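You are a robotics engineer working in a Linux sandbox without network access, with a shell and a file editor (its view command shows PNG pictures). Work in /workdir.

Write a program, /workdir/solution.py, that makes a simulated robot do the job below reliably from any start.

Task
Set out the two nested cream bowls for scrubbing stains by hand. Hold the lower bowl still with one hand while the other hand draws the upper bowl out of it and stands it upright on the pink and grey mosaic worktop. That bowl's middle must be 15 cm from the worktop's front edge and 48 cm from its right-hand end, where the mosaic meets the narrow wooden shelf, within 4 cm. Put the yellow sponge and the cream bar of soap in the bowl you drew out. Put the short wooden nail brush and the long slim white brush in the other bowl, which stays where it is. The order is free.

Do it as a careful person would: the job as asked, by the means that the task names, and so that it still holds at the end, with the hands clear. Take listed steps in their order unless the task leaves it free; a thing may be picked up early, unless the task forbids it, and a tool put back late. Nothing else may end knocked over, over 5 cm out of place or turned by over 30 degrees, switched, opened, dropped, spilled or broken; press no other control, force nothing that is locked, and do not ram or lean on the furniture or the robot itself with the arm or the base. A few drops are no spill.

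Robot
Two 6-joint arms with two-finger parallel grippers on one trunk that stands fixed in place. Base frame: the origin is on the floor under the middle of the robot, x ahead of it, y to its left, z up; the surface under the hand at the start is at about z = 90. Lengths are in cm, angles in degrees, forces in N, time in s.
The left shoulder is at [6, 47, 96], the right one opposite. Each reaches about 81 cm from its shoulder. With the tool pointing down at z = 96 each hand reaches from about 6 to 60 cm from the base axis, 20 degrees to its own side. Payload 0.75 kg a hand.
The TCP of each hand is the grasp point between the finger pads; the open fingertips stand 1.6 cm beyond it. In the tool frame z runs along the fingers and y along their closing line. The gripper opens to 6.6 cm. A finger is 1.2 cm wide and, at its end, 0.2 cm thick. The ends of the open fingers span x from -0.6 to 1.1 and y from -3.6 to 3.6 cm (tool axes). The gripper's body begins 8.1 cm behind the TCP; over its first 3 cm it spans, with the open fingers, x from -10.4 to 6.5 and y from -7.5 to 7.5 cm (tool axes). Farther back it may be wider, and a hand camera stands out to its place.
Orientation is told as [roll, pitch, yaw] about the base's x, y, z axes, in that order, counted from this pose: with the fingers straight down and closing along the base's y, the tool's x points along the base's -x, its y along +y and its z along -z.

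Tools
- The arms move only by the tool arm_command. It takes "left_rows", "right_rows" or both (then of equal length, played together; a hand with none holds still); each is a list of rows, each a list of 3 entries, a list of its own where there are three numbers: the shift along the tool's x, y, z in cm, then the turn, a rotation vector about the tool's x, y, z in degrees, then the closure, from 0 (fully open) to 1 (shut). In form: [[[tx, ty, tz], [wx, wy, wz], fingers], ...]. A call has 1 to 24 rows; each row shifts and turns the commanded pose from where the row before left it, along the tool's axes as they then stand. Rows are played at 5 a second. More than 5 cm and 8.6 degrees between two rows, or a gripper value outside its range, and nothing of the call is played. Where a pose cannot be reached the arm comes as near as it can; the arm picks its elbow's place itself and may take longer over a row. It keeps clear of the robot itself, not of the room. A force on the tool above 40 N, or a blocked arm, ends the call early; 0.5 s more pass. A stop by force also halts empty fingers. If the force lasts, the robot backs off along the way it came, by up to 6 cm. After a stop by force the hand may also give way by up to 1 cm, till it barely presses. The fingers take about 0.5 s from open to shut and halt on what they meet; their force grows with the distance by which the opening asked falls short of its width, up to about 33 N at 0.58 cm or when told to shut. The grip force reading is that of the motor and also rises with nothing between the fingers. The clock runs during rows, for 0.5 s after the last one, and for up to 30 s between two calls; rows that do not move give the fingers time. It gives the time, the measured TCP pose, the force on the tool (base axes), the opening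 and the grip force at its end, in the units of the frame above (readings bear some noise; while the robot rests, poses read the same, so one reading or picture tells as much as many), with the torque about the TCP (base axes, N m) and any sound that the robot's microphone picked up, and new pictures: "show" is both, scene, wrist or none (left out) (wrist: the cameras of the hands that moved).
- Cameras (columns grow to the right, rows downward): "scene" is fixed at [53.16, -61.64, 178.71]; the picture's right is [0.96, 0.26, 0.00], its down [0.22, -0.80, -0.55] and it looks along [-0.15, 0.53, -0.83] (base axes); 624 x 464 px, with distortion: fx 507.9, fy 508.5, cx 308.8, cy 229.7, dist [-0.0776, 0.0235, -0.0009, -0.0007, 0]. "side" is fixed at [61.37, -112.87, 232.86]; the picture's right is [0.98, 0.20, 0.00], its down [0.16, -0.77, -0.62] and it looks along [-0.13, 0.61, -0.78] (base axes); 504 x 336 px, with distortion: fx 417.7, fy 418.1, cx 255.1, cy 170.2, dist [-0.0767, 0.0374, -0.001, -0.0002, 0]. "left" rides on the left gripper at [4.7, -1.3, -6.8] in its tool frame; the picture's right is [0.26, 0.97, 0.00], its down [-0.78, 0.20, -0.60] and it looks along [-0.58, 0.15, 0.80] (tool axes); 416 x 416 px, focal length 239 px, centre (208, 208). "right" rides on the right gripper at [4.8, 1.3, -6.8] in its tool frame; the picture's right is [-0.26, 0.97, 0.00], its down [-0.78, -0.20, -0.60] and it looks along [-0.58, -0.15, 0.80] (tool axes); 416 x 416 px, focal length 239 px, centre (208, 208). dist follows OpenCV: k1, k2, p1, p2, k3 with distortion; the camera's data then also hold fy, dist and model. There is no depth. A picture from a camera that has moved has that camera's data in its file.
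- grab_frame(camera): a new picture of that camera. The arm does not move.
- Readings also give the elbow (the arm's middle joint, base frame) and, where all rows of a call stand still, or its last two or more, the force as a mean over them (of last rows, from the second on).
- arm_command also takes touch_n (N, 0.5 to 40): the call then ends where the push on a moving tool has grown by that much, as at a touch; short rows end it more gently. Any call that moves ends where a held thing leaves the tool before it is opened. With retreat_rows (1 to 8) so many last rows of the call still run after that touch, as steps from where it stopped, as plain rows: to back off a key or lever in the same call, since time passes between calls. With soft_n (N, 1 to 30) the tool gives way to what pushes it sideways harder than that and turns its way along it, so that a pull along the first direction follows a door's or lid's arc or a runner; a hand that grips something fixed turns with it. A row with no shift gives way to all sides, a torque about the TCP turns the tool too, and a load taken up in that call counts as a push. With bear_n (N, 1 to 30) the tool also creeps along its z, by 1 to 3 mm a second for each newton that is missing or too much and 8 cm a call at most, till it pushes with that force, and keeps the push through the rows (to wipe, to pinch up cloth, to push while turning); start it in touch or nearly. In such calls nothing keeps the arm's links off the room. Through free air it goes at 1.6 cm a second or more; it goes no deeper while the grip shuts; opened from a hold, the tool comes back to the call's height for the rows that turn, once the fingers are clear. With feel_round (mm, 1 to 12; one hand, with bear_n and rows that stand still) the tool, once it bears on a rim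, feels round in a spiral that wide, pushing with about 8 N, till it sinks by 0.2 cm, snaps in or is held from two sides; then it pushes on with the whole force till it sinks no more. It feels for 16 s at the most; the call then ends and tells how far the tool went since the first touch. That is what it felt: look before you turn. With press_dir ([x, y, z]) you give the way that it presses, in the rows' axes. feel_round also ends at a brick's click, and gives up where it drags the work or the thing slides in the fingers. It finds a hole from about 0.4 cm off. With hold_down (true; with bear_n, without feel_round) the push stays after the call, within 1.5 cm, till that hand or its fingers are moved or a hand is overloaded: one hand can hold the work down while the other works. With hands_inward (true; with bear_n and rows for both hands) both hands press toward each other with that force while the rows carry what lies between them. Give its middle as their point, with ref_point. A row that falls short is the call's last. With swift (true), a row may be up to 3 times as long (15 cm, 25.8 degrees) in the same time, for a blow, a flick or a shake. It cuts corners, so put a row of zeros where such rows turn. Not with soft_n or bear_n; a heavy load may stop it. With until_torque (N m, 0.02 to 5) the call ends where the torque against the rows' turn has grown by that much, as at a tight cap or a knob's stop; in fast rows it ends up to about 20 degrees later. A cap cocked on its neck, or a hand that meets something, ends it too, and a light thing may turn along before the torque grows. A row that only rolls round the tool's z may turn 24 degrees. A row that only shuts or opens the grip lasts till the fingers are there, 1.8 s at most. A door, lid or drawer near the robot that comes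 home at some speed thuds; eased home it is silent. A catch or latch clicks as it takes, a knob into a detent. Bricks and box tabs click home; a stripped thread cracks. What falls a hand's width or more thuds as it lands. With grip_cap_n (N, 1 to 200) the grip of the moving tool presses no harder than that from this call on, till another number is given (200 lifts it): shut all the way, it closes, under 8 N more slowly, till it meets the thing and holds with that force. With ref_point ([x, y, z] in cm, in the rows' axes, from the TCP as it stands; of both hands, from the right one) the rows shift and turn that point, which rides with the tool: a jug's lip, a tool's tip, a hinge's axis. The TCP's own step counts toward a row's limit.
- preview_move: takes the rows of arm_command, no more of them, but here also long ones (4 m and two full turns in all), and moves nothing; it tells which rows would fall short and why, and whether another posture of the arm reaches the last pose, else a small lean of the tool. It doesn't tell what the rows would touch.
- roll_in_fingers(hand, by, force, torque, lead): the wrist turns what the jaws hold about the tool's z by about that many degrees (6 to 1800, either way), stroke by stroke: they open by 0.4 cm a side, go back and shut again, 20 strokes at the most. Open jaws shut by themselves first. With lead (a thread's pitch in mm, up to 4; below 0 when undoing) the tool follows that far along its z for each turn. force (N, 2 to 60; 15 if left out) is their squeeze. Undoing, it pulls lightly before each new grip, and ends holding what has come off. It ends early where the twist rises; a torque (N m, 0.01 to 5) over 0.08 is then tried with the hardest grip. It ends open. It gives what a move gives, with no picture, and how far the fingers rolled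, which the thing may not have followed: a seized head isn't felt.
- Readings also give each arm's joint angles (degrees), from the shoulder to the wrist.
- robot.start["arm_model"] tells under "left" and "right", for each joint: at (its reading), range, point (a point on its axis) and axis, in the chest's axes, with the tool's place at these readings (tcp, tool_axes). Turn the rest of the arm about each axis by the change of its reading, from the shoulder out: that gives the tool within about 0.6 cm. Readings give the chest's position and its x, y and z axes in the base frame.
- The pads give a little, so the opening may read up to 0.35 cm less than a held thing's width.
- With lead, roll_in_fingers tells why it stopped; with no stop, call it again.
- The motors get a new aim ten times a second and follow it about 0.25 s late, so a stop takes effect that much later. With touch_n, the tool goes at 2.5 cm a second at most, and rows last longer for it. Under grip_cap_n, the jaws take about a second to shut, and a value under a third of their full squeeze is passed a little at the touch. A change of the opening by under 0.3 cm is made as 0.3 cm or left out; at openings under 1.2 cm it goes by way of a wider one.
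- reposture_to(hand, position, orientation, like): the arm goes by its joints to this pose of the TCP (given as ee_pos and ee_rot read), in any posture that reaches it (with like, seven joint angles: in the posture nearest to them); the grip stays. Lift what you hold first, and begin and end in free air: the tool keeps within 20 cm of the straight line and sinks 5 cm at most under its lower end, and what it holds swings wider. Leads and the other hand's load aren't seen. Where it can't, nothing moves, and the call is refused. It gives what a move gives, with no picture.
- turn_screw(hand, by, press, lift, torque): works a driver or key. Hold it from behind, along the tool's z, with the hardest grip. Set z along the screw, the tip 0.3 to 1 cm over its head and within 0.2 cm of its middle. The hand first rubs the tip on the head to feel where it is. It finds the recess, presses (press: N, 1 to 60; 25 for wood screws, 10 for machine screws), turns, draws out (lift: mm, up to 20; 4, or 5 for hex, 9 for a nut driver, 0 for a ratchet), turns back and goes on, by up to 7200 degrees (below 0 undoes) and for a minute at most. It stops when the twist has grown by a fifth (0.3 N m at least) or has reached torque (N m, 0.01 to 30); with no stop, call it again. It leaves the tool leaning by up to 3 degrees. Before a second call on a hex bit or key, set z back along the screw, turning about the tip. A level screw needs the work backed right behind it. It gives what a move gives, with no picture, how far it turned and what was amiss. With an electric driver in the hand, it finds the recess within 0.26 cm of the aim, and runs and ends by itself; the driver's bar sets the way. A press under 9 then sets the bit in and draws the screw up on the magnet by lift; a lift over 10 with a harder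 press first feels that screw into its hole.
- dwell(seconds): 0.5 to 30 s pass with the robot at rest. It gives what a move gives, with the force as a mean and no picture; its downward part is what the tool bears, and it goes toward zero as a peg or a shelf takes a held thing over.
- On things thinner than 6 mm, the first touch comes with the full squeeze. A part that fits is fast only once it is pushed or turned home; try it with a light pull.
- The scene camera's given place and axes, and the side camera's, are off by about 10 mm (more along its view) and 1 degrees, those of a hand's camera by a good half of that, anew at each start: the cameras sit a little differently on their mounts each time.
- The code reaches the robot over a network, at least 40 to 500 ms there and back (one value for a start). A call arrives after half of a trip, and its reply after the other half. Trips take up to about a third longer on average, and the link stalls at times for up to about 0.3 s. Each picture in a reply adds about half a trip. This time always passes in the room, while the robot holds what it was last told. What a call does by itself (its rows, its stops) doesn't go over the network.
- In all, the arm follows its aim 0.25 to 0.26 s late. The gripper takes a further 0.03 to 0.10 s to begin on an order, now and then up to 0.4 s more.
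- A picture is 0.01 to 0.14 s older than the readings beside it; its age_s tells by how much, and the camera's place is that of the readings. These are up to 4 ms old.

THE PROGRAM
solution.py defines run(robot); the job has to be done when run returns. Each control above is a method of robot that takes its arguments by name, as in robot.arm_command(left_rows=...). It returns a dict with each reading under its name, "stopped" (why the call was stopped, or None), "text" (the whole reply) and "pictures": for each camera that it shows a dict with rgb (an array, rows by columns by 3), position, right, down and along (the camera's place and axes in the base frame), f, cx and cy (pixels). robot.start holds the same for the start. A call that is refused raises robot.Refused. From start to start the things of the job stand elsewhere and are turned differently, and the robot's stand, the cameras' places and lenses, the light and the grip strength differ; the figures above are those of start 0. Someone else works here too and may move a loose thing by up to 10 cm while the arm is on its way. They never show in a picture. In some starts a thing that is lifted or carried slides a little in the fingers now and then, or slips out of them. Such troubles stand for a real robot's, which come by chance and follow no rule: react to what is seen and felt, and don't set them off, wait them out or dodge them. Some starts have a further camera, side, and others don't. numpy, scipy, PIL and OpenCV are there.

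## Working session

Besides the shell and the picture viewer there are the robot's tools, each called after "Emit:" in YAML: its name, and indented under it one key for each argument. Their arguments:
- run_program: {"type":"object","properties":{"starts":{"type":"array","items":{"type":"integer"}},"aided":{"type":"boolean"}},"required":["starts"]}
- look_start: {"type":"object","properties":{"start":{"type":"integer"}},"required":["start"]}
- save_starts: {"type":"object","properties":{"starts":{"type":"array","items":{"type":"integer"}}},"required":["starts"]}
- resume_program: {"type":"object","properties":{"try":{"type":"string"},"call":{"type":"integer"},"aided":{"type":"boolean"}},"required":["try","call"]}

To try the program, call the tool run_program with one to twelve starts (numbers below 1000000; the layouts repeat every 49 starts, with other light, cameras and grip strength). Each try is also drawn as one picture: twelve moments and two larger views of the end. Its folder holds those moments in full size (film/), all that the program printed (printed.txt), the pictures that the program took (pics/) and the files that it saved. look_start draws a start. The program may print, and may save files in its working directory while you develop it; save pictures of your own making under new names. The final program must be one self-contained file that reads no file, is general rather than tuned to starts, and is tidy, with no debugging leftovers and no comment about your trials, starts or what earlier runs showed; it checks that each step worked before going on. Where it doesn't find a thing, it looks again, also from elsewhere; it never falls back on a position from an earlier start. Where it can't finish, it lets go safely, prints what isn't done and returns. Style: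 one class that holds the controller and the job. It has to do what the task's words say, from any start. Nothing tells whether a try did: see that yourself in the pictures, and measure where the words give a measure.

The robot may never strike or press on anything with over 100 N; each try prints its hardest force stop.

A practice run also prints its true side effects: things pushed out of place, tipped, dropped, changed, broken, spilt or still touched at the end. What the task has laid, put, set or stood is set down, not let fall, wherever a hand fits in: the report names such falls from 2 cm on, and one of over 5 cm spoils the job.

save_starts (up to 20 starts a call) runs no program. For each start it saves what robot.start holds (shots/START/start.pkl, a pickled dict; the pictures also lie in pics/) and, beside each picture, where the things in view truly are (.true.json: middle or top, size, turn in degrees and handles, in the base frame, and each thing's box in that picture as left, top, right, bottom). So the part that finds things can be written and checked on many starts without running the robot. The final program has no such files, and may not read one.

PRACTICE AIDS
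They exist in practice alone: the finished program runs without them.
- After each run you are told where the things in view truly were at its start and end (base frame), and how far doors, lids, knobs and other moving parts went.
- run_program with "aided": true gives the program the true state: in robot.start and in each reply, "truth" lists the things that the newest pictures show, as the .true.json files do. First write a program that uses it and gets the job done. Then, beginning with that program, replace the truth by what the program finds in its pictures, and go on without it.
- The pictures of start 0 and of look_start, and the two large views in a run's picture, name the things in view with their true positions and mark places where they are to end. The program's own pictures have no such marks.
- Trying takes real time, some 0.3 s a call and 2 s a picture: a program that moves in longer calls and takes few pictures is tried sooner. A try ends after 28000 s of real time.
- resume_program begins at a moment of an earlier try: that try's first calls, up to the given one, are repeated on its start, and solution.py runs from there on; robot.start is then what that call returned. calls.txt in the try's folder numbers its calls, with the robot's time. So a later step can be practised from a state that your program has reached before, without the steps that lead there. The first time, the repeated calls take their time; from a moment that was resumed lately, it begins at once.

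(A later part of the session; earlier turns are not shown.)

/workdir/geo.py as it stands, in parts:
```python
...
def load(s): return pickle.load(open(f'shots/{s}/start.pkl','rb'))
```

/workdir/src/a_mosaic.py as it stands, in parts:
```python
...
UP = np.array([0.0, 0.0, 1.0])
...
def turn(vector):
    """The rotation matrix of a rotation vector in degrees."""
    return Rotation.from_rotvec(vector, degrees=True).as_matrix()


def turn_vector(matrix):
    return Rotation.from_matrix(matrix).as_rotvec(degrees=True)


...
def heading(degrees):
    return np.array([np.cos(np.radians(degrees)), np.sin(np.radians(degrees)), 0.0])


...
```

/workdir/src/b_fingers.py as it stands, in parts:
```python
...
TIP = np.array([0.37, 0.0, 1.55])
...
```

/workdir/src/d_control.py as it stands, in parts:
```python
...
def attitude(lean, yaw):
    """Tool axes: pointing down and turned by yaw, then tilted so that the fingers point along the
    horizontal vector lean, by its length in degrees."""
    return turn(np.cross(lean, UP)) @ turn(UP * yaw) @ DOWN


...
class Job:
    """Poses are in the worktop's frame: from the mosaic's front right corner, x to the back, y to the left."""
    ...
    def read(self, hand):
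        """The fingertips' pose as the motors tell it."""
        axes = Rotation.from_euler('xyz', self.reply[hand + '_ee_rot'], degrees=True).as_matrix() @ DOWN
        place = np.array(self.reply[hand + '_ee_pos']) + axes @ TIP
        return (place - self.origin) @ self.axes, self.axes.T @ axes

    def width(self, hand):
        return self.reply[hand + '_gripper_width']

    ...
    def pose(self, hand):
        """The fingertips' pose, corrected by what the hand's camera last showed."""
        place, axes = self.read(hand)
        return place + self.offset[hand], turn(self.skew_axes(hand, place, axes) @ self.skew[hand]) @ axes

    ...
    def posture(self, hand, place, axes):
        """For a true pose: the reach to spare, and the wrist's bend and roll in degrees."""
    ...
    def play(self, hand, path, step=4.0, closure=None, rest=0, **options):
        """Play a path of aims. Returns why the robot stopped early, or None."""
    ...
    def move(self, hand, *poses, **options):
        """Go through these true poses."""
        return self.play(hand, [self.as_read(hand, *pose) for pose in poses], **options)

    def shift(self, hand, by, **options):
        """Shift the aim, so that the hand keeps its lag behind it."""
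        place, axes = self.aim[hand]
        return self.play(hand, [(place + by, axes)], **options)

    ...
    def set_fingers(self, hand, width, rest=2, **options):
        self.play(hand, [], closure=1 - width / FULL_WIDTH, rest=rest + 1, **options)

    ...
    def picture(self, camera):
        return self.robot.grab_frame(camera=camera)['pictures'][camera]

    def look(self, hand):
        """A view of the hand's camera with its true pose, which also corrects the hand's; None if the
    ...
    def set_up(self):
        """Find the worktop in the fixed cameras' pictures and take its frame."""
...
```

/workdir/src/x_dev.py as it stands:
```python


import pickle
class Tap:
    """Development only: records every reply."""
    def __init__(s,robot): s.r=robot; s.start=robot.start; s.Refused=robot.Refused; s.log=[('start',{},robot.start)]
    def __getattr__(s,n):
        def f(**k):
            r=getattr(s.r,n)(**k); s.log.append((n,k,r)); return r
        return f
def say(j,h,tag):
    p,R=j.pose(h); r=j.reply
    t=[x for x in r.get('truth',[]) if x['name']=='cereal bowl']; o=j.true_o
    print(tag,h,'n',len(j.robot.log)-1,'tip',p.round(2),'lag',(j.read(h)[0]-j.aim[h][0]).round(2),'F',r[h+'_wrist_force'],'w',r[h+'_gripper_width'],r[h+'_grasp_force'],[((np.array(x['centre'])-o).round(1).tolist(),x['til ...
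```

Emit:
run_program:
  starts: [0]
  aided: true

```text
start 0: the program ran to its end; ended at 160 s after 166 calls; force stops 0; side effects: none; picture: runs/007_start0/film.png
truly, at the start (base frame, cm): cereal bowl middle [37.7, -6.0, 93.4], turned -90.0 degrees; cereal bowl middle [37.7, -6.0, 95.9], turned -108.0 degrees; mosaic worktop top [49.0, -1.0, 90.0], turned -90.0 degrees; nail brush middle [38.6, -30.1, 91.7], turned 24.0 degrees; stain brush middle [47.8, -24.6, 91.3], turned 177.0 degrees; sponge middle [51.0, 11.5, 91.4]; soap bar middle [34.7, 30.9, 91.0], turned 67.0 degrees; tap spout middle [70.5, 54.1, 114.8], turned to 0.0 degrees (shut 0.0, open 40.0)
truly, at the end (base frame, cm): cereal bowl middle [38.4, -4.9, 93.4], turned -85.0 degrees; cereal bowl middle [38.4, -4.5, 95.9], turned -103.0 degrees; mosaic worktop top [49.0, -1.0, 90.0], turned -90.0 degrees; nail brush middle [38.6, -30.1, 91.7], turned 24.0 degrees; stain brush middle [47.8, -24.6, 91.3], turned 177.0 degrees; sponge middle [51.0, 11.5, 91.4]; soap bar middle [34.7, 30.9, 91.0], turned 67.0 degrees; soap box lid middle [65.5, -46.2, 90.4], turned -90.0 degrees
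truly, parts that move: tap spout turns from 0 (shut) to 40 (open) degrees: 0 at the start, 0 to 0 on the way, 0 at the end
 w 2.44 2.8 [([15.1, 29.5, 3.5], 1), ([15.2, 29.8, 5.9], 1)] 
t28 in 7.6 7.8 False: r 7.76 z 7.59 tilt 27.8 right n 129 tip [12.02 21.34  7.03] lag [-0.32 -0.22 -0.3 ] F [-3.0, -2.2, -2.8] w 2.38 0.2 [([15.1, 29.6, 3.4], 0), ([15.2, 29.9, 5.9], 0)] 
t28 in 7.1 7.6 False: r 7.34 z 7.41 tilt 28.0 right n 138 tip [12.23 21.72  6.85] lag [-0.28 -0.21 -0.28] F [-6.9, -5.6, -5.2] w 2.38 0.1 [([15.2, 29.8, 3.4], 0), ([15.3, 30.1, 5.9], 0)] 
t28 in 6.7 7.5 False: r 6.76 z 7.60 tilt 28.5 right n 147 tip [12.43 22.27  7.03] lag [-0.25 -0.26  0.12] F [-9.7, -8.8, -2.7] w 2.38 0.0 [([15.4, 30.1, 3.4], 0), ([15.4, 30.5, 5.9], 0)] 
t28 in 6.95 7.2 False: r 7.00 z 7.04 tilt 28.3 right n 156 tip [12.42 22.01  6.48] lag [-0.02 -0.07  0.15] F [4.9, 4.5, 3.6] w 2.38 0.0 [([15.4, 30.1, 3.4], 0), ([15.4, 30.5, 5.9], 0)] 
t28 in 6.95 6.9 False: r 6.91 z 7.14 tilt 28.7 right n 165 tip [12.54 22.07  6.57] lag [-0.2  -0.12  0.43] F [-1.2, 0.2, 3.9] w 2.38 0.1 [([15.4, 30.1, 3.4], 0), ([15.4, 30.5, 5.9], 0)] 
-----------------------------------------------------------------------------------------------------------------------------------------------------------------------------------------------------------------------------------------------------------------------------------------------------------------------------------------------------------------------------------------------------------------------------------------------------------------------------------------------------------------------------------------------------------------------------------------------------------------------------------------------------------------------------------------------------------------------------------------------------------------------------------------------------------------------------------------------------------------------------------------------------------------------------------------------------------------------------------------------------------------------------------------------------------------------------------------------------------------------------------------------------------------------------------------------------------------------------------------------------------------------------------------------------------------------------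-------------------------------------------------------------------------------------------------------------------------------------------------------------------------------------------------------------------------------
```

```bash
cd /workdir && grep -v '^---' runs/007_start0/printed.txt | sed 's/right n/n/'
```

```text
{'left': 0.0, 'right': np.float64(0.96875)} {'left': array([0., 0., 0.]), 'right': array([-0.37061005, -0.37278396, -0.10458735])} {'left': array([0., 0., 0.]), 'right': array([0.79307224, 0.54526466, 1.07586001])}
table 1.0 False n 11 tip [ 5.97 14.    1.01] lag [0.11 0.18 0.43] F [3.3, 2.2, 3.0] w 2.6 0.1 [([14.7, 29.0, 3.4], 0), ([14.7, 29.0, 5.9], 0)] 
table 0.6 True n 14 tip [ 5.99 14.03  0.58] lag [0.01 0.16 0.62] F [1.6, 0.0, 6.7] w 2.6 0.1 [([14.7, 29.0, 3.4], 0), ([14.7, 29.0, 5.9], 0)] 
table 0.3 True n 16 tip [ 5.99 14.    0.24] lag [0.03 0.15 0.59] F [-0.2, 1.2, 5.8] w 2.6 0.1 [([14.7, 29.0, 3.4], 0), ([14.7, 29.0, 5.9], 0)] 
table 0 True n 18 tip [ 6.01 14.01  0.03] lag [0.03 0.18 0.61] F [-1.4, -0.2, 6.1] w 2.6 0.0 [([14.7, 29.0, 3.4], 0), ([14.7, 29.0, 5.9], 0)] 
table -0.3 False n 22 tip [ 6.02 14.04 -0.02] lag [0.19 0.2  1.35] F [1.5, 1.6, 24.4] w 2.67 2.1 [([14.7, 29.0, 3.4], 0), ([14.7, 29.0, 5.9], 0)] 
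t45 in 7.6 7.8 True: r 7.57 z 7.85 tilt 44.7 n 32 tip [11.82 21.01  6.94] lag [-0.22 -0.35 -0.12] F [-6.1, -5.4, -4.5] w 2.6 0.0 [([14.7, 29.0, 3.4], 0), ([14.7, 29.0, 5.9], 0)] 
t45 in 7.1 7.6 False: r 7.16 z 7.43 tilt 44.5 n 41 tip [11.93 21.4   6.52] lag [-0.    0.03 -0.4 ] F [5.8, 5.5, -4.4] w 2.6 0.0 [([14.7, 29.0, 3.4], 0), ([14.8, 29.4, 5.9], 0)] 
t45 in 6.7 7.5 False: r 6.77 z 7.27 tilt 45.0 n 50 tip [12.   21.8   6.35] lag [-0.1  -0.04  0.03] F [-4.4, -0.7, -2.1] w 2.6 0.0 [([14.9, 29.3, 3.4], 0), ([15.0, 29.7, 5.9], 0)] 
t45 in 6.95 7.2 True: r 6.94 z 7.26 tilt 44.3 n 57 tip [12.02 21.6   6.35] lag [-0.24 -0.22 -0.6 ] F [-3.5, -2.2, -6.2] w 2.6 0.1 [([14.9, 29.3, 3.4], 0), ([15.0, 29.7, 5.9], 0)] 
t45 in 6.95 6.9 True: r 6.87 z 7.00 tilt 45.7 n 62 tip [11.97 21.72  6.07] lag [-0.12  0.08  0.61] F [-0.6, -0.1, 5.9] w 2.6 0.0 [([14.9, 29.3, 3.4], 0), ([15.0, 29.7, 5.9], 0)] 
t45 in 6.9 6.6 False: r 6.83 z 6.96 tilt 46.3 n 65 tip [12.05 21.74  6.01] lag [-0.12  0.19  1.2 ] F [-0.4, -1.9, 10.8] w 2.63 0.3 [([14.9, 29.3, 3.4], 0), ([15.0, 29.7, 5.9], 0)] 
t38 in 7.6 7.8 False: r 7.74 z 7.89 tilt 37.9 n 79 tip [11.97 21.24  7.16] lag [-0.34 -0.14 -0.41] F [-4.6, -2.1, -6.3] w 2.38 0.1 [([14.9, 29.4, 3.4], 0), ([15.0, 29.6, 5.9], 0)] 
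t38 in 7.1 7.6 False: r 7.10 z 7.72 tilt 38.1 n 88 tip [12.15 21.85  6.99] lag [-0.12 -0.29 -0.16] F [-0.4, -1.0, -1.5] w 2.38 0.1 [([15.0, 29.4, 3.4], 0), ([15.1, 29.8, 5.9], 0)] 
t38 in 6.7 7.5 False: r 6.85 z 7.08 tilt 38.1 n 97 tip [12.08 22.13  6.33] lag [-0.17 -0.05 -0.5 ] F [2.3, 2.1, -4.5] w 2.42 1.6 [([15.1, 29.6, 3.4], 0), ([15.2, 29.9, 5.9], 0)] 
t38 in 6.95 7.2 True: r 7.01 z 7.14 tilt 38.0 n 104 tip [12.25 21.91  6.41] lag [-0.16 -0.12 -0.19] F [7.5, 6.2, 2.4] w 2.38 0.1 [([15.1, 29.6, 3.4], 0), ([15.2, 29.9, 5.9], 0)] 
t38 in 6.95 6.9 True: r 6.99 z 6.98 tilt 39.5 n 112 tip [12.2  21.94  6.21] lag [0.16 0.17 0.7 ] F [8.9, 6.2, 8.9] w 2.44 2.5 [([15.1, 29.5, 3.4], 0), ([15.2, 29.9, 5.9], 0)] 
t38 in 6.9 6.6 False: r 7.04 z 6.93 tilt 38.8 n 115 tip [12.19 21.88  6.17] lag [ 0.17 -0.24  1.31] F [-1.8, -6.2, 9.9] w 2.44 2.8 [([15.1, 29.5, 3.5], 1), ([15.2, 29.8, 5.9], 1)] 
t28 in 7.6 7.8 False: r 7.76 z 7.59 tilt 27.8 n 129 tip [12.02 21.34  7.03] lag [-0.32 -0.22 -0.3 ] F [-3.0, -2.2, -2.8] w 2.38 0.2 [([15.1, 29.6, 3.4], 0), ([15.2, 29.9, 5.9], 0)] 
t28 in 7.1 7.6 False: r 7.34 z 7.41 tilt 28.0 n 138 tip [12.23 21.72  6.85] lag [-0.28 -0.21 -0.28] F [-6.9, -5.6, -5.2] w 2.38 0.1 [([15.2, 29.8, 3.4], 0), ([15.3, 30.1, 5.9], 0)] 
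t28 in 6.7 7.5 False: r 6.76 z 7.60 tilt 28.5 n 147 tip [12.43 22.27  7.03] lag [-0.25 -0.26  0.12] F [-9.7, -8.8, -2.7] w 2.38 0.0 [([15.4, 30.1, 3.4], 0), ([15.4, 30.5, 5.9], 0)] 
t28 in 6.95 7.2 False: r 7.00 z 7.04 tilt 28.3 n 156 tip [12.42 22.01  6.48] lag [-0.02 -0.07  0.15] F [4.9, 4.5, 3.6] w 2.38 0.0 [([15.4, 30.1, 3.4], 0), ([15.4, 30.5, 5.9], 0)] 
t28 in 6.95 6.9 False: r 6.91 z 7.14 tilt 28.7 n 165 tip [12.54 22.07  6.57] lag [-0.2  -0.12  0.43] F [-1.2, 0.2, 3.9] w 2.38 0.1 [([15.4, 30.1, 3.4], 0), ([15.4, 30.5, 5.9], 0)] 
```

```bash
cd /workdir && cat > src/x_exp3.py <<'E'
def creep(j,h,goal,R,tol=.08,n=8,limit=1.3):
    for k in range(n):
        now,Rn=j.pose(h); gap=goal-now
        if np.linalg.norm(gap)<tol: return True
        aim,A=j.aim[h]
        new=aim+gap
        lag=new-j.read(h)[0]
        if lag[2]<-limit and k: return False
        tw=turn_vector(R@Rn.T)
        j.play(h,[(new,turn(tw*(np.linalg.norm(tw)>1.5))@A)],step=1)
    return False
def bowls(j):
    t=sorted([x for x in j.reply.get('truth',[]) if x['name']=='cereal bowl'],key=lambda x:x['centre'][2])
    return [np.array(x['centre'])-j.true_o for x in t]
def run(robot):
    j=Job(Tap(robot)); T=robot.start['truth']; w=[t for t in T if t['name']=='mosaic worktop'][0]['top']; j.true_o=np.array([w[0]-26,w[1]-34,90])
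    B=bowls(j)[0]; B[2]=0
    j.set_up()
    h='right'
    j.move(h,(np.array([10,10,20.]),attitude(np.zeros(3),20))); j.look(h)
    j.move(h,(np.array([6,10,14.]),attitude(np.zeros(3),10))); j.look(h)
    h='left'
    j.move(h,(np.array([12,56,20.]),attitude(np.zeros(3),-30))); j.look(h)
    j.move(h,(np.array([12,48,16.]),attitude(np.zeros(3),-20))); j.look(h); print(j.mount_fit,j.offset,j.skew)
    az=100; out=heading(az); R=attitude(-out*12,az-90); print(j.posture(h,B+out*7+UP*7,R))
    j.move(h,(B+out*8+UP*13,R),closure=.5); j.look(h); say(j,h,'over')
    creep(j,h,B+out*7.6+UP*10.5,R,.2); j.look(h); say(j,h,'over')
    creep(j,h,B+out*6.95+UP*7.2,R,.15); j.look(h); say(j,h,'down')
    j.set_fingers(h,0,rest=6,grip_cap_n=10); j.look(h); say(j,h,'shut 10')
    j.set_fingers(h,0,rest=3,grip_cap_n=200); j.look(h); say(j,h,'shut 33')
    for k in range(4): j.shift(h,UP*2,step=1); j.look(h); say(j,h,'lift')
    j.picture('scene')
    G=np.array([15,48,0.])
    j.move(h,(G+out*7+UP*13,R),step=2); j.look(h); say(j,h,'carried')
    j.move(h,(G+out*7+UP*7,R),step=1.5); j.look(h); say(j,h,'low')
    for k in range(7): j.shift(h,-UP*.5); j.look(h); say(j,h,'lower')
    j.set_fingers(h,3); j.look(h); say(j,h,'open'); j.shift(h,UP*10+out*2,step=1.5); j.move(h,(np.array([10,64,22.]),attitude(np.zeros(3),0)),closure=0); j.look(h)
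    h='right'; az=-110; out=heading(az); W=2.5; tilt=30
    R=attitude(-out*tilt,az+90); sg=np.sign(R[:,1]@-out)
    j.picture('scene'); print(bowls(j)); B=min(bowls(j),key=lambda b:b[1]); B[2]=0
    def at(r,z): return B+out*r+UP*z-R[:,1]*W/2*sg
    def tell(tag):
        p,Rr=j.pose(h); f=p+Rr[:,1]*j.width(h)/2*sg-B
        say(j,h,'%s: r %.2f z %.2f tilt %.1f'%(tag,f@out,f[2],np.degrees(np.arccos(-Rr[2,2]))))
    j.move(h,(at(8,10),R),closure=1-W/6.6); j.look(h)
    for r in (7.3,7.0,6.7,6.4):
        creep(j,h,at(r,8.4),R,.2); j.look(h); creep(j,h,at(r,7.6),R,.1);j.look(h)
        for z in (7.1,6.7,6.3,5.9):
            ok=creep(j,h,at(r,z),R,n=4); j.look(h); tell('probe %s %s %s'%(r,z,ok))
            if (j.aim[h][0]-j.read(h)[0])[2]<-1.0: break
    pickle.dump(j.robot.log,open('log.pkl','wb'))
    print('-'*1500)
E
cat src/a_mosaic.py src/b_fingers.py src/d_control.py src/x_dev.py src/x_exp3.py > solution.py
```

```text
(no output)
```

Emit:
run_program:
  starts: [0]
  aided: true

```text
start 0: the program ran to its end; ended at 160 s after 170 calls; force stops 2, the hardest at 50 N; side effects: none; picture: runs/008_start0/film.png
truly, at the start (base frame, cm): cereal bowl middle [37.7, -6.0, 93.4], turned -90.0 degrees; cereal bowl middle [37.7, -6.0, 95.9], turned -108.0 degrees; mosaic worktop top [49.0, -1.0, 90.0], turned -90.0 degrees; nail brush middle [38.6, -30.1, 91.7], turned 24.0 degrees; stain brush middle [47.8, -24.6, 91.3], turned 177.0 degrees; sponge middle [51.0, 11.5, 91.4]; soap bar middle [34.7, 30.9, 91.0], turned 67.0 degrees; tap spout middle [70.5, 54.1, 114.8], turned to 0.0 degrees (shut 0.0, open 40.0)
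truly, at the end (base frame, cm): cereal bowl middle [37.3, -6.5, 93.4], turned -86.0 degrees; cereal bowl middle [36.9, 19.6, 93.4], turned -86.0 degrees; mosaic worktop top [49.0, -1.0, 90.0], turned -90.0 degrees; nail brush middle [38.6, -30.1, 91.7], turned 24.0 degrees; stain brush middle [47.8, -24.6, 91.3], turned 177.0 degrees; sponge middle [51.0, 11.5, 91.4]; soap bar middle [34.7, 30.9, 91.0], turned 67.0 degrees; tap spout middle [70.5, 54.1, 114.8], turned to 0.0 degrees (shut 0.0, open 40.0); soap box lid middle [65.5, -46.2, 90.4], turned -90.0 degrees
truly, parts that move: tap spout turns from 0 (shut) to 40 (open) degrees: 0 at the start, 0 to 0 on the way, 0 at the end
[-10.3, -7.5, -2.2] w 2.5 0.1 [([14.3, 28.5, 3.4], 0), ([13.9, 54.6, 3.4], 0)] 
probe 6.7 5.9 False: r 6.74 z 5.67 tilt 29.9 right n 145 tip [11.86 21.54  5.05] lag [ 0.03 -0.42  0.24] F [3.2, 1.0, 4.8] w 2.5 0.1 [([14.3, 28.5, 3.4], 0), ([13.9, 54.6, 3.4], 0)] 
probe 6.4 7.1 False: r 6.34 z 7.22 tilt 31.1 right n 158 tip [11.95 21.94  6.57] lag [ 0.19 -0.43  0.02] F [4.5, 4.5, 4.8] w 2.5 0.1 [([14.3, 28.5, 3.4], 0), ([13.9, 54.6, 3.4], 0)] 
probe 6.4 6.7 False: r 6.59 z 6.51 tilt 30.0 right n 163 tip [11.82 21.71  5.89] lag [-0.22 -0.55  0.06] F [-9.8, -8.9, -3.5] w 2.5 0.1 [([14.3, 28.5, 3.4], 0), ([13.9, 54.6, 3.4], 0)] 
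probe 6.4 6.3 False: r 6.29 z 6.35 tilt 29.9 right n 168 tip [12.07 21.94  5.72] lag [ 0.15 -0.5   0.01] F [-0.5, -1.7, 1.8] w 2.5 0.0 [([14.3, 28.5, 3.4], 0), ([13.9, 54.6, 3.4], 0)] 
probe 6.4 5.9 True: r 6.41 z 5.93 tilt 29.9 right n 170 tip [11.98 21.85  5.31] lag [ 0.18 -0.52  0.06] F [3.0, 3.1, 5.0] w 2.5 0.1 [([14.3, 28.5, 3.4], 0), ([13.9, 54.6, 3.4], 0)] 
------------------------------------------------------------------------------------------------------------------------------------------------------------------------------------------------------------------------------------------------------------------------------------------------------------------------------------------------------------------------------------------------------------------------------------------------------------------------------------------------------------------------------------------------------------------------------------------------------------------------------------------------------------------------------------------------------------------------------------------------------------------------------------------------------------------------------------------------------------------------------------------------------------------------------------------------------------------------------------------------------------------------------------------------------------------------------------------------------------------------------------------------------------------------------------------------------------------------------------------------------------------------------------------------------------------------------------------------------------------------------------------------------------------------------------------------------------------------------------------------------------------------------------------------------------
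```

```bash
cd /workdir && grep -v '^---' runs/008_start0/printed.txt | sed 's/right n/n/;s/left n/n/'
```

```text
{'left': np.float64(1.0), 'right': np.float64(0.984375)} {'left': array([-0.39897047, -0.59083252, -0.18224612]), 'right': array([-0.41800266, -0.40656857, -0.06193877])} {'left': array([ 0.88738132, -1.55937435,  3.00179882]), 'right': array([0.69821579, 0.58849408, 1.14822354])}
(np.float64(4.438760698727229), np.float64(81.91803199002678), np.float64(-66.1817272511546))
over n 10 tip [13.14 37.37 12.66] lag [-0.12  0.48 -0.35] F [-15.4, 21.9, -9.7] w 3.3 0.0 [([14.7, 29.0, 3.4], 0), ([14.7, 29.0, 5.9], 0)] 
over n 19 tip [13.26 36.67 10.11] lag [ 0.17  0.   -1.8 ] F [-3.2, 5.5, -8.7] w 3.3 0.1 [([14.7, 29.0, 3.4], 0), ([14.7, 29.0, 5.9], 0)] 
down n 21 tip [13.52 36.08  8.82] lag [ 0.18  0.26 -0.15] F [7.1, -8.7, 8.6] w 3.3 0.1 [([14.7, 29.0, 3.4], 0), ([14.7, 29.0, 5.9], 0)] 
shut 10 n 23 tip [13.41 35.93  8.71] lag [ 0.07  0.14 -0.3 ] F [2.8, -4.3, 4.6] w 0.35 11.1 [([14.7, 29.0, 3.4], 0), ([14.7, 29.0, 5.9], 0)] 
shut 33 n 25 tip [13.42 35.94  8.72] lag [ 0.07  0.14 -0.3 ] F [3.2, -3.8, 4.3] w 0.35 11.8 [([14.7, 29.0, 3.4], 0), ([14.7, 29.0, 5.9], 0)] 
lift n 27 tip [13.32 36.12 10.36] lag [-0.02  0.27 -0.73] F [-17.7, 23.6, -13.4] w 0.33 10.6 [([14.7, 29.0, 3.4], 0), ([14.4, 29.5, 6.6], 7)] 
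lift n 29 tip [13.46 36.03 12.2 ] lag [ 0.09  0.22 -0.8 ] F [-14.8, 20.9, -12.4] w 0.38 32.7 [([14.7, 29.0, 3.4], 0), ([14.2, 30.7, 6.8], 22)] 
lift n 31 tip [13.48 36.01 14.19] lag [ 0.15  0.23 -0.81] F [-20.3, 27.8, -18.7] w 0.42 33.2 [([14.7, 29.0, 3.4], 0), ([14.1, 31.0, 8.5], 26)] 
lift n 33 tip [13.52 36.03 16.31] lag [ 0.19  0.3  -0.74] F [-16.6, 22.1, -15.3] w 0.42 33.2 [([14.7, 29.0, 3.4], 0), ([14.1, 31.3, 10.4], 28)] 
carried n 36 tip [14.19 55.57 11.72] lag [ 0.32  0.33 -1.2 ] F [16.5, -12.5, 4.1] w 0.36 33.3 [([14.2, 28.9, 3.6], 4), ([14.4, 52.0, 4.8], 40)] 
low n 38 tip [14.36 56.05 11.6 ] lag [0. 0. 0.] F [-13.9, 9.9, -10.2] w 0.35 33.1 [([14.5, 28.9, 3.4], 0), ([14.5, 52.2, 4.8], 37)] stopped in row 4 (left hand): the force on the tool passed its limit at 50 N (the readings are from after the stop); the commanded pose is now the measured one
lower n 40 tip [14.48 55.95 11.65] lag [ 0.07 -0.12  0.54] F [2.5, 0.1, 9.9] w 0.35 33.3 [([14.5, 28.9, 3.4], 0), ([14.5, 52.2, 4.8], 38)] 
lower n 42 tip [14.81 55.96 11.67] lag [ 0.41 -0.1   1.06] F [10.3, -3.0, 19.5] w 0.34 33.3 [([14.5, 28.9, 3.4], 0), ([14.6, 52.2, 4.8], 38)] 
lower n 44 tip [14.87 56.   11.65] lag [ 0.47 -0.06  1.54] F [10.0, -1.1, 23.2] w 0.34 33.1 [([14.5, 28.9, 3.4], 0), ([14.7, 52.1, 4.8], 38)] 
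lower n 46 tip [15.03 56.17 11.58] lag [0.62 0.1  1.96] F [9.0, -0.2, 25.9] w 0.34 33.1 [([14.5, 28.9, 3.4], 0), ([14.7, 52.2, 4.8], 37)] 
lower n 48 tip [15.31 56.2  11.56] lag [0.92 0.13 2.41] F [10.4, 1.6, 30.5] w 0.34 32.9 [([14.5, 28.9, 3.4], 0), ([14.8, 52.2, 4.8], 37)] 
lower n 50 tip [15.53 56.49 11.4 ] lag [1.12 0.4  2.78] F [12.6, 3.4, 35.1] w 0.34 32.2 [([14.5, 28.9, 3.4], 0), ([14.9, 52.3, 4.8], 36)] 
lower n 52 tip [15.85 56.67 11.3 ] lag [0. 0. 0.] F [-1.8, 0.5, -3.1] w 0.34 33.4 [([14.5, 28.9, 3.4], 0), ([15.0, 52.3, 4.7], 35)] stopped in row 1 (left hand): the force on the tool passed its limit at 40 N (the readings are from after the stop); the commanded pose is now the measured one
open n 54 tip [15.83 56.65 11.32] lag [-0.02 -0.02  0.01] F [-1.8, 1.4, -1.0] w 3.04 0.2 [([14.5, 28.9, 3.4], 0), ([13.7, 54.6, 3.5], 2)] 
[array([14.5, 28.9,  3.4]), array([13.9, 54.6,  3.4])]
probe 7.3 7.1 False: r 7.31 z 7.00 tilt 29.8 n 69 tip [11.53 21.05  6.38] lag [-0.42 -0.5  -0.15] F [-10.3, -8.0, -3.1] w 2.5 0.0 [([14.5, 28.9, 3.4], 0), ([13.9, 54.6, 3.4], 0)] 
probe 7.3 6.7 False: r 7.13 z 6.76 tilt 30.5 n 74 tip [11.79 21.14  6.12] lag [ 0.16 -0.21  0.53] F [7.7, 4.0, 10.6] w 2.52 0.2 [([14.5, 28.9, 3.4], 0), ([13.9, 54.6, 3.4], 0)] 
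probe 7.3 6.3 False: r 7.37 z 5.82 tilt 30.3 n 79 tip [11.47 21.    5.18] lag [-0.19 -0.48  0.18] F [-9.5, -8.3, -0.9] w 2.52 1.1 [([14.4, 28.6, 3.7], 5), ([13.9, 54.6, 3.4], 0)] 
probe 7.3 5.9 True: r 7.33 z 5.89 tilt 30.1 n 82 tip [11.59 21.    5.26] lag [-0.35 -0.4   0.14] F [-9.4, -5.4, -2.8] w 2.52 0.8 [([14.3, 28.6, 3.7], 4), ([13.9, 54.6, 3.4], 0)] 
probe 7.0 7.1 False: r 7.21 z 6.65 tilt 29.4 n 101 tip [11.6  21.13  6.03] lag [-0.06 -0.44 -0.32] F [0.9, 2.0, -2.0] w 2.5 0.0 [([14.3, 28.5, 3.4], 0), ([13.9, 54.6, 3.4], 0)] 
probe 7.0 6.7 False: r 6.79 z 6.98 tilt 30.1 n 106 tip [11.94 21.46  6.35] lag [ 0.13 -0.43  0.58] F [1.1, -0.1, 6.7] w 2.5 0.0 [([14.3, 28.5, 3.4], 0), ([13.9, 54.6, 3.4], 0)] 
probe 7.0 6.3 False: r 7.03 z 6.11 tilt 29.8 n 111 tip [11.65 21.3   5.49] lag [-0.29 -0.49  0.08] F [-10.1, -8.1, -2.7] w 2.5 0.0 [([14.3, 28.5, 3.4], 0), ([13.9, 54.6, 3.4], 0)] 
probe 7.0 5.9 True: r 6.97 z 5.93 tilt 29.7 n 114 tip [11.73 21.33  5.32] lag [-0.33 -0.47  0.19] F [-5.8, -4.4, 1.9] w 2.5 0.0 [([14.3, 28.5, 3.4], 0), ([13.9, 54.6, 3.4], 0)] 
probe 6.7 7.1 False: r 6.80 z 7.01 tilt 30.8 n 132 tip [11.81 21.49  6.38] lag [-0.2  -0.49 -0.24] F [-1.6, 0.5, -0.3] w 2.5 0.1 [([14.3, 28.5, 3.4], 0), ([13.9, 54.6, 3.4], 0)] 
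probe 6.7 6.7 False: r 6.88 z 6.25 tilt 29.9 n 137 tip [11.54 21.5   5.63] lag [-0.18 -0.52  0.09] F [-8.0, -8.4, -1.7] w 2.5 0.1 [([14.3, 28.5, 3.4], 0), ([13.9, 54.6, 3.4], 0)] 
probe 6.7 6.3 True: r 6.72 z 6.31 tilt 29.7 n 140 tip [11.83 21.57  5.7 ] lag [-0.35 -0.52 -0.  ] F [-10.3, -7.5, -2.2] w 2.5 0.1 [([14.3, 28.5, 3.4], 0), ([13.9, 54.6, 3.4], 0)] 
probe 6.7 5.9 False: r 6.74 z 5.67 tilt 29.9 n 145 tip [11.86 21.54  5.05] lag [ 0.03 -0.42  0.24] F [3.2, 1.0, 4.8] w 2.5 0.1 [([14.3, 28.5, 3.4], 0), ([13.9, 54.6, 3.4], 0)] 
probe 6.4 7.1 False: r 6.34 z 7.22 tilt 31.1 n 158 tip [11.95 21.94  6.57] lag [ 0.19 -0.43  0.02] F [4.5, 4.5, 4.8] w 2.5 0.1 [([14.3, 28.5, 3.4], 0), ([13.9, 54.6, 3.4], 0)] 
probe 6.4 6.7 False: r 6.59 z 6.51 tilt 30.0 n 163 tip [11.82 21.71  5.89] lag [-0.22 -0.55  0.06] F [-9.8, -8.9, -3.5] w 2.5 0.1 [([14.3, 28.5, 3.4], 0), ([13.9, 54.6, 3.4], 0)] 
probe 6.4 6.3 False: r 6.29 z 6.35 tilt 29.9 n 168 tip [12.07 21.94  5.72] lag [ 0.15 -0.5   0.01] F [-0.5, -1.7, 1.8] w 2.5 0.0 [([14.3, 28.5, 3.4], 0), ([13.9, 54.6, 3.4], 0)] 
probe 6.4 5.9 True: r 6.41 z 5.93 tilt 29.9 n 170 tip [11.98 21.85  5.31] lag [ 0.18 -0.52  0.06] F [3.0, 3.1, 5.0] w 2.5 0.1 [([14.3, 28.5, 3.4], 0), ([13.9, 54.6, 3.4], 0)] 
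```

```bash
cd /workdir && cat > fric.py <<'E'
import pickle,sys,numpy as np
from scipy.spatial.transform import Rotation as Ro
np.set_printoptions(precision=2,suppress=True,linewidth=200)
DOWN=np.diag([-1.,1,-1])
def turn(v): return Ro.from_rotvec(v,degrees=True).as_matrix()
def fk(m,q):
    R=np.eye(3);t=np.zeros(3);ax=[];pt=[]
    for a,p,q0,qq in zip(m['axis'],m['point'],m['at'],q):
        a=np.array(a,float);p=np.array(p); ax.append(R@a);pt.append(R@p+t)
        T=turn(a*(qq-q0)); t=R@(p-T@p)+t; R=R@T
    P=R@np.array(m['tcp'])+t
    J=np.array([np.r_[np.radians(np.cross(a,P-p)),a] for a,p in zip(ax,pt)]).T
    return P,R@np.array(m['tool_axes']).T,J
def rd(r,h): return np.array(r[h+'_ee_pos']),Ro.from_euler('xyz',r[h+'_ee_rot'],degrees=True).as_matrix()@DOWN
ID=[0,1,3,4,5,6]
def lags(L,h):
    S=L[0][2]; m=S['arm_model'][h]; P,R=rd(S,h); q0=np.array(S[h+'_joint angles'])[ID]; out=[]
    for n,(name,k,r) in enumerate(L):
        if name!='arm_command' or h+'_rows' not in k: continue
        for s,w,c in k[h+'_rows']: P=P+R@s; R=R@turn(w)
        p,Rr=rd(r,h)
        if r['stopped']: P,R=p,Rr
        q=np.array(r[h+'_joint angles']); Pm,Rm,J=fk(m,q)
        e=np.r_[P-p,Ro.from_matrix(R@Rr.T).as_rotvec(degrees=True)]
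        d=np.linalg.solve(J[:,ID],e)
        out.append((n,q[ID],q[ID]-q0,d,len(k[h+'_rows']),p-Pm-S['chest position'])); q0=q[ID]
    return out
if __name__=='__main__':
    L=pickle.load(open(sys.argv[1],'rb')); h=sys.argv[2]
    print(L[0][2]['arm_model'][h])
    for o in lags(L,h)[int(sys.argv[3]):int(sys.argv[4])]: print(o[0],o[1].round(1),'dq',o[2],'lag',o[3],o[4])
E
python fric.py runs/008_start0/log.pkl right 0 70
```

```text
{'at': [60.11, 25.26, 0.0, 29.64, 0.0, 125.6, 60.01], 'range': [[-175.0, 175.0], [-104.0, 70.0], [0.0, 0.0], [2.0, 178.0], [-175.0, 175.0], [-105.0, 126.0], [-175.0, 175.0]], 'point': [[6.0, -47.0, -4.8], [6.0, -47.0, 0.0], [6.0, -47.0, 0.0], [15.06, -31.23, 24.59], [23.22, -17.04, 36.09], [27.29, -9.95, 41.84], [27.25, -10.03, 31.37]], 'axis': [[0.0, 0.0, 1.0], [-0.867, 0.4983, 0.0], [0.0, 0.0, 0.0], [-0.867, 0.4983, 0.0], [0.4077, 0.7094, 0.575], [-0.867, 0.4983, 0.0], [-0.0043, -0.0076, -1.0]], 'slides': [False, False, False, False, False, False, False], 'tcp': [27.21, -10.1, 21.87], 'tool_axes': [[-1.0, -0.001, 0.0036], [-0.001, 1.0, -0.0076], [-0.0036, -0.0076, -1.0]]}
1 [ 38.8  -0.1  79.9   0.4 101.   19.1] dq [-21.3 -25.4  50.3   0.4 -24.6 -40.9] lag [ 0.42 -1.06  0.87 -0.39 -0.63  0.14] 5
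3 [43.4 -6.6 98.5 -0.4 88.3 32.1] dq [  4.6  -6.5  18.6  -0.8 -12.7  13. ] lag [ 0.93 -0.45  0.32 -0.37 -0.68  1.15] 2
59 [ 41.5  -3.5 108.5  17.9  48.9  50.6] dq [ -1.9   3.1  10.   18.3 -39.4  18.5] lag [ 0.63  1.04 -0.22 -0.32 -0.9   1.34] 7
61 [ 42.3  -0.8 109.7  18.6  44.8  50.6] dq [ 0.8  2.7  1.2  0.7 -4.1  0. ] lag [ 0.8   0.97 -0.35 -0.59 -0.59  1.07] 3
63 [ 42.4  -0.2 110.6  19.   43.4  50. ] dq [ 0.1  0.6  0.9  0.4 -1.4 -0.6] lag [ 0.81  0.88 -0.24 -0.5  -0.57  1.08] 1
65 [ 42.6   0.  111.4  19.3  42.4  49.7] dq [ 0.2  0.2  0.8  0.3 -1.  -0.3] lag [ 0.73  0.98 -0.38 -0.56 -0.56  1.02] 1
66 [ 42.6   0.2 111.4  19.3  42.3  49.7] dq [ 0.   0.2  0.   0.  -0.1  0. ] lag [ 0.54  0.86 -0.59 -0.38 -0.48  0.74] 1
67 [ 42.5   0.3 111.3  19.4  42.6  49.5] dq [-0.1  0.1 -0.1  0.1  0.3 -0.2] lag [ 0.44  0.85 -1.03 -0.6  -0.21  1.05] 1
68 [ 42.5   0.3 111.1  19.4  43.   49.5] dq [ 0.   0.  -0.2  0.   0.4  0. ] lag [ 0.31  0.84 -1.26 -0.6  -0.08  0.93] 1
70 [ 42.3   0.5 111.   19.5  43.   49.2] dq [-0.2  0.2 -0.1  0.1  0.  -0.3] lag [ 0.41  1.   -0.95 -0.54 -0.59  0.95] 1
71 [ 42.3   0.7 111.   19.6  42.6  49. ] dq [ 0.   0.2  0.   0.1 -0.4 -0.2] lag [ 0.52  0.96 -0.64 -0.61 -0.67  1.09] 1
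72 [ 42.4   0.7 111.   19.6  42.2  49. ] dq [ 0.1  0.   0.   0.  -0.4  0. ] lag [ 0.5   0.78 -0.08 -0.41 -0.72  0.86] 1
73 [ 42.4   0.6 111.4  19.9  41.7  49. ] dq [ 0.  -0.1  0.4  0.3 -0.5  0. ] lag [ 0.54  0.58  0.21 -0.42 -0.58  0.63] 1
75 [ 42.3   0.2 112.4  20.1  40.8  48.7] dq [-0.1 -0.4  1.   0.2 -0.9 -0.3] lag [ 0.68  1.02  0.14 -0.51 -0.52  0.75] 1
76 [ 42.3   0.1 112.9  20.4  40.2  48.4] dq [ 0.  -0.1  0.5  0.3 -0.6 -0.3] lag [ 0.7   1.33 -0.09 -0.63 -0.43  0.75] 1
77 [ 42.4   0.4 113.2  20.5  40.   48.3] dq [ 0.1  0.3  0.3  0.1 -0.2 -0.1] lag [ 0.67  1.24 -0.4  -0.69 -0.52  0.94] 1
78 [ 42.5   0.8 113.1  20.5  40.2  48.3] dq [ 0.1  0.4 -0.1  0.   0.2  0. ] lag [ 0.53  1.02 -1.01 -0.79 -0.01  1.12] 1
80 [ 42.5   1.  112.7  20.5  40.4  48.3] dq [ 0.   0.2 -0.4  0.   0.2  0. ] lag [ 0.36  0.96 -0.98 -0.75 -0.09  0.99] 1
81 [ 42.3   1.  112.6  20.5  40.7  48.2] dq [-0.2  0.  -0.1  0.   0.3 -0.1] lag [ 0.32  0.98 -0.97 -0.71 -0.24  0.86] 1
83 [ 42.3   1.  109.   18.7  45.4  50.4] dq [ 0.   0.  -3.6 -1.8  4.7  2.2] lag [ 0.54 -0.24 -1.11 -0.7  -0.26  1.25] 3
84 [ 42.5   1.  107.6  17.9  47.   51.7] dq [ 0.2  0.  -1.4 -0.8  1.6  1.3] lag [ 0.63 -0.78 -1.05 -0.62 -0.18  1.09] 2
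85 [ 42.7   0.1 107.9  17.9  45.6  51.9] dq [ 0.2 -0.9  0.3  0.  -1.4  0.2] lag [ 0.78 -1.16 -0.05 -0.7  -0.8   1.11] 1
86 [ 42.7  -0.5 109.   18.   45.   51.9] dq [ 0.  -0.6  1.1  0.1 -0.6  0. ] lag [ 0.8  -1.08 -0.02 -0.67 -0.91  0.86] 1
88 [ 42.8  -0.5 110.1  18.5  43.3  51.3] dq [ 0.1  0.   1.1  0.5 -1.7 -0.6] lag [ 0.78 -0.31 -0.22 -0.67 -0.65  0.84] 1
89 [ 42.9  -0.5 110.8  18.8  42.4  51. ] dq [ 0.1  0.   0.7  0.3 -0.9 -0.3] lag [ 0.69  0.04 -0.34 -0.64 -0.63  0.75] 1
90 [ 42.9  -0.5 111.   18.9  42.2  50.8] dq [ 0.   0.   0.2  0.1 -0.2 -0.2] lag [ 0.62  0.31 -0.43 -0.69 -0.74  0.78] 1
91 [ 42.9  -0.5 111.   19.   42.1  50.7] dq [ 0.   0.   0.   0.1 -0.1 -0.1] lag [ 0.5   0.54 -0.47 -0.64 -0.81  0.6 ] 1
92 [ 42.9  -0.5 111.   19.2  41.9  50.5] dq [ 0.   0.   0.   0.2 -0.2 -0.2] lag [ 0.32  0.79 -0.46 -0.58 -0.82  0.49] 1
93 [ 42.6  -0.4 111.   19.6  41.6  49.7] dq [-0.3  0.1  0.   0.4 -0.3 -0.8] lag [ 0.43  0.9  -0.28 -0.63 -0.79  0.65] 1
94 [ 42.7   0.2 110.5  18.3  43.3  51. ] dq [ 0.1  0.6 -0.5 -1.3  1.7  1.3] lag [ 0.59  1.07 -0.92 -0.55 -0.44  0.76] 1
95 [ 43.    0.5 109.6  17.8  43.8  51.8] dq [ 0.3  0.3 -0.9 -0.5  0.5  0.8] lag [ 0.44  0.91 -0.81 -0.3  -0.51  0.45] 1
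97 [ 43.1   0.8 109.4  18.   43.4  51.4] dq [ 0.1  0.3 -0.2  0.2 -0.4 -0.4] lag [ 0.36  0.73  0.15 -0.19 -0.93  0.41] 1
98 [ 42.9   0.9 110.6  18.5  42.5  50.6] dq [-0.2  0.1  1.2  0.5 -0.9 -0.8] lag [ 0.37  0.44  0.26 -0.31 -0.93  0.59] 1
99 [ 42.7   0.9 110.8  18.7  42.4  50.2] dq [-0.2  0.   0.2  0.2 -0.1 -0.4] lag [ 0.55  0.19 -0.04 -0.61 -0.6   1.04] 1
100 [ 42.7   0.9 110.9  18.7  42.8  50.3] dq [0.  0.  0.1 0.  0.4 0.1] lag [ 0.75  0.03 -0.53 -1.01 -0.46  1.58] 1
102 [ 42.7   0.9 110.8  18.6  42.9  50.6] dq [ 0.   0.  -0.1 -0.1  0.1  0.3] lag [ 0.78  0.4  -1.   -0.85 -0.4   1.34] 1
103 [ 42.7   0.9 110.2  18.6  43.1  50.6] dq [ 0.   0.  -0.6  0.   0.2  0. ] lag [ 0.88  0.75 -0.98 -1.03 -0.39  1.66] 1
104 [ 42.8   0.9 110.2  18.6  42.9  50.7] dq [ 0.1  0.   0.   0.  -0.2  0.1] lag [ 0.84  0.91 -0.53 -0.79 -0.83  1.37] 1
105 [ 42.9   1.  110.3  18.6  42.3  50.7] dq [ 0.1  0.1  0.1  0.  -0.6  0. ] lag [ 0.81  0.84  0.04 -0.58 -0.89  1.  ] 1
107 [ 43.    1.  111.7  19.   40.9  50.2] dq [ 0.1  0.   1.4  0.4 -1.4 -0.5] lag [ 0.73  0.9  -0.11 -0.57 -0.91  0.9 ] 1
108 [ 43.    1.1 111.8  19.2  40.9  49.8] dq [ 0.   0.1  0.1  0.2  0.  -0.4] lag [ 0.59  0.98 -0.4  -0.58 -0.68  1.07] 1
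109 [ 42.9   1.1 111.8  19.2  40.9  49.7] dq [-0.1  0.   0.   0.   0.  -0.1] lag [ 0.5   1.03 -0.76 -0.64 -0.36  1.1 ] 1
110 [ 42.9   1.3 111.6  19.2  41.2  49.7] dq [ 0.   0.2 -0.2  0.   0.3  0. ] lag [ 0.49  0.9  -0.95 -0.81 -0.35  1.28] 1
112 [ 42.9   1.5 111.5  19.2  41.2  49.7] dq [ 0.   0.2 -0.1  0.   0.   0. ] lag [ 0.47  0.93 -0.79 -0.73 -0.66  1.1 ] 1
113 [ 42.8   1.6 111.5  19.3  41.1  49.6] dq [-0.1  0.1  0.   0.1 -0.1 -0.1] lag [ 0.43  0.9  -0.65 -0.56 -0.83  0.92] 1
115 [ 42.8   1.6 108.5  18.   45.2  51.4] dq [ 0.   0.  -3.  -1.3  4.1  1.8] lag [ 0.6  -0.36 -1.11 -0.92 -0.37  1.46] 3
116 [ 42.8   1.  108.2  17.5  45.4  52.3] dq [ 0.  -0.6 -0.3 -0.5  0.2  0.9] lag [ 0.76 -1.13 -0.95 -0.7  -0.58  1.27] 2
117 [ 43.1   0.8 107.5  17.3  46.   53. ] dq [ 0.3 -0.2 -0.7 -0.2  0.6  0.7] lag [ 0.79 -1.28 -0.94 -0.99 -0.33  1.38] 1
119 [ 43.1   0.8 107.7  17.4  45.2  52.7] dq [ 0.   0.   0.2  0.1 -0.8 -0.3] lag [ 0.8  -0.98  0.04 -0.75 -0.87  1.16] 1
120 [ 43.1   0.7 109.6  17.9  43.6  52.1] dq [ 0.  -0.1  1.9  0.5 -1.6 -0.6] lag [ 0.86 -0.95 -0.21 -0.73 -0.86  1.11] 1
121 [ 43.2   0.7 109.7  17.9  43.6  52.1] dq [0.1 0.  0.1 0.  0.  0. ] lag [ 0.89 -0.78 -0.69 -0.91 -0.59  1.42] 1
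122 [ 43.2   0.6 109.7  17.9  43.6  52.1] dq [ 0.  -0.1  0.   0.   0.   0. ] lag [ 0.87 -0.55 -1.26 -1.   -0.28  1.54] 1
123 [ 43.2   0.6 109.   17.8  43.9  52.4] dq [ 0.   0.  -0.7 -0.1  0.3  0.3] lag [ 0.77 -0.33 -1.04 -0.97 -0.37  1.38] 1
124 [ 43.2   0.6 108.9  17.8  43.9  52.2] dq [ 0.   0.  -0.1  0.   0.  -0.2] lag [ 0.64 -0.28 -0.45 -0.74 -0.84  1.11] 1
125 [ 43.2   0.6 109.3  18.1  43.3  51.8] dq [ 0.   0.   0.4  0.3 -0.6 -0.4] lag [ 0.53 -0.2  -0.18 -0.7  -0.83  1.1 ] 1
126 [ 43.1   0.6 110.   18.3  42.7  51.3] dq [-0.1  0.   0.7  0.2 -0.6 -0.5] lag [ 0.48 -0.25 -0.41 -0.67 -0.64  1.1 ] 1
128 [ 43.1   0.6 110.2  18.5  42.2  51.2] dq [ 0.   0.   0.2  0.2 -0.5 -0.1] lag [ 0.5   0.04 -0.32 -0.67 -0.69  1.  ] 1
129 [ 43.1   0.6 110.5  18.7  41.7  50.8] dq [ 0.   0.   0.3  0.2 -0.5 -0.4] lag [ 0.52  0.18 -0.17 -0.74 -0.8   1.14] 1
130 [ 43.1   0.6 111.   18.9  41.3  50.5] dq [ 0.   0.   0.5  0.2 -0.4 -0.3] lag [ 0.55  0.28 -0.47 -0.83 -0.61  1.29] 1
131 [ 43.    0.6 111.1  19.   41.3  50.5] dq [-0.1  0.   0.1  0.1  0.   0. ] lag [ 0.61  0.39 -0.84 -0.89 -0.35  1.35] 1
133 [ 43.    0.6 111.1  19.   41.1  50.5] dq [ 0.   0.   0.   0.  -0.2  0. ] lag [ 0.76  0.73 -0.67 -0.9  -0.67  1.43] 1
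134 [ 43.    0.6 111.2  19.1  40.5  50.5] dq [ 0.   0.   0.1  0.1 -0.6  0. ] lag [ 0.91  0.94 -0.4  -0.9  -0.83  1.34] 1
135 [ 43.3   0.7 111.5  19.2  39.9  50.5] dq [ 0.3  0.1  0.3  0.1 -0.6  0. ] lag [ 0.83  0.8   0.03 -0.74 -0.95  1.14] 1
136 [ 43.3   1.2 111.5  19.   41.2  50.6] dq [ 0.   0.5  0.  -0.2  1.3  0.1] lag [ 0.61  0.88 -0.96 -0.83 -0.18  1.16] 1
138 [ 43.3   1.6 111.   18.9  41.4  50.6] dq [ 0.   0.4 -0.5 -0.1  0.2  0. ] lag [ 0.41  0.93 -1.18 -0.83 -0.13  1.06] 1
139 [ 43.    1.7 110.7  18.9  41.8  50.4] dq [-0.3  0.1 -0.3  0.   0.4 -0.2] lag [ 0.44  0.93 -1.13 -0.73 -0.25  0.99] 1
141 [ 42.9   2.  110.6  19.1  41.5  50. ] dq [-0.1  0.3 -0.1  0.2 -0.3 -0.4] lag [ 0.51  1.01 -0.65 -0.68 -0.73  1.12] 1
142 [ 42.9   2.1 110.7  19.3  41.   49.7] dq [ 0.   0.1  0.1  0.2 -0.5 -0.3] lag [ 0.54  0.98 -0.22 -0.59 -0.76  1.01] 1
143 [ 42.9   2.1 111.4  19.4  40.5  49.6] dq [ 0.   0.   0.7  0.1 -0.5 -0.1] lag [ 0.63  0.76 -0.1  -0.52 -0.87  0.92] 1
144 [ 42.9   2.1 111.5  19.5  40.4  49.5] dq [ 0.   0.   0.1  0.1 -0.1 -0.1] lag [ 0.73  0.6  -0.29 -0.78 -0.6   1.37] 1
```

```bash
cd /workdir && cat > src/x_exp4.py <<'E'
from scipy.spatial.transform import Rotation as Ro
ID=[0,1,3,4,5,6]
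def jac(j,h):
    m=j.robot.start['arm_model'][h]; R=np.eye(3);t=np.zeros(3);ax=[];pt=[]
    for a,p,q0,qq in zip(m['axis'],m['point'],m['at'],j.reply[h+'_joint angles']):
        a=np.array(a,float);p=np.array(p); ax.append(R@a);pt.append(R@p+t)
        T=turn(a*(qq-q0)); t=R@(p-T@p)+t; R=R@T
    P=R@np.array(m['tcp'])+t+R@np.array(m['tool_axes']).T@TIP
    return np.array([np.r_[np.radians(np.cross(a,P-p)),a] for a,p in zip(ax,pt)]).T[:,ID]
def lag(j,h):
    p,R=j.read(h); a,A=j.aim[h]
    return np.linalg.solve(jac(j,h),np.r_[a-p,turn_vector(A@R.T)])
def jstep(j,h,dq,rest=0):
    d=jac(j,h)@dq; a,A=j.aim[h]; j.play(h,[(a+d[:3],turn(d[3:])@A)],rest=rest)
def run(robot):
    np.set_printoptions(precision=2,suppress=True,linewidth=200)
    j=Job(robot); j.set_up()
    for h,ps in (('right',[(12,20,14),(25,8,10)]),('left',[(12,42,16),(15,62,10)])):
        for p in ps:
            j.move(h,(np.array(p,float),attitude(np.zeros(3),0)))
            L=[]
            for s in (1,-1,1,-1):
                jstep(j,h,s*np.array([1.5,3,3,3,3,3])*np.array([1,-1,-1,1,1,1])); l0=lag(j,h); j.play(h,[],rest=3); L.append((l0,lag(j,h)))
            L=np.array(L)
            print(h,p,'d0',(L[2,0]-L[3,0])/2,'d',(L[2,1]-L[3,1])/2,'b',(L[2,1]+L[3,1])/2)
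        j.move(h,(np.array([5,{'left':62,'right':5}[h],22.]),attitude(np.zeros(3),0)))
E
cat src/a_mosaic.py src/b_fingers.py src/d_control.py src/x_exp4.py > solution.py
```

```text
(no output)
```

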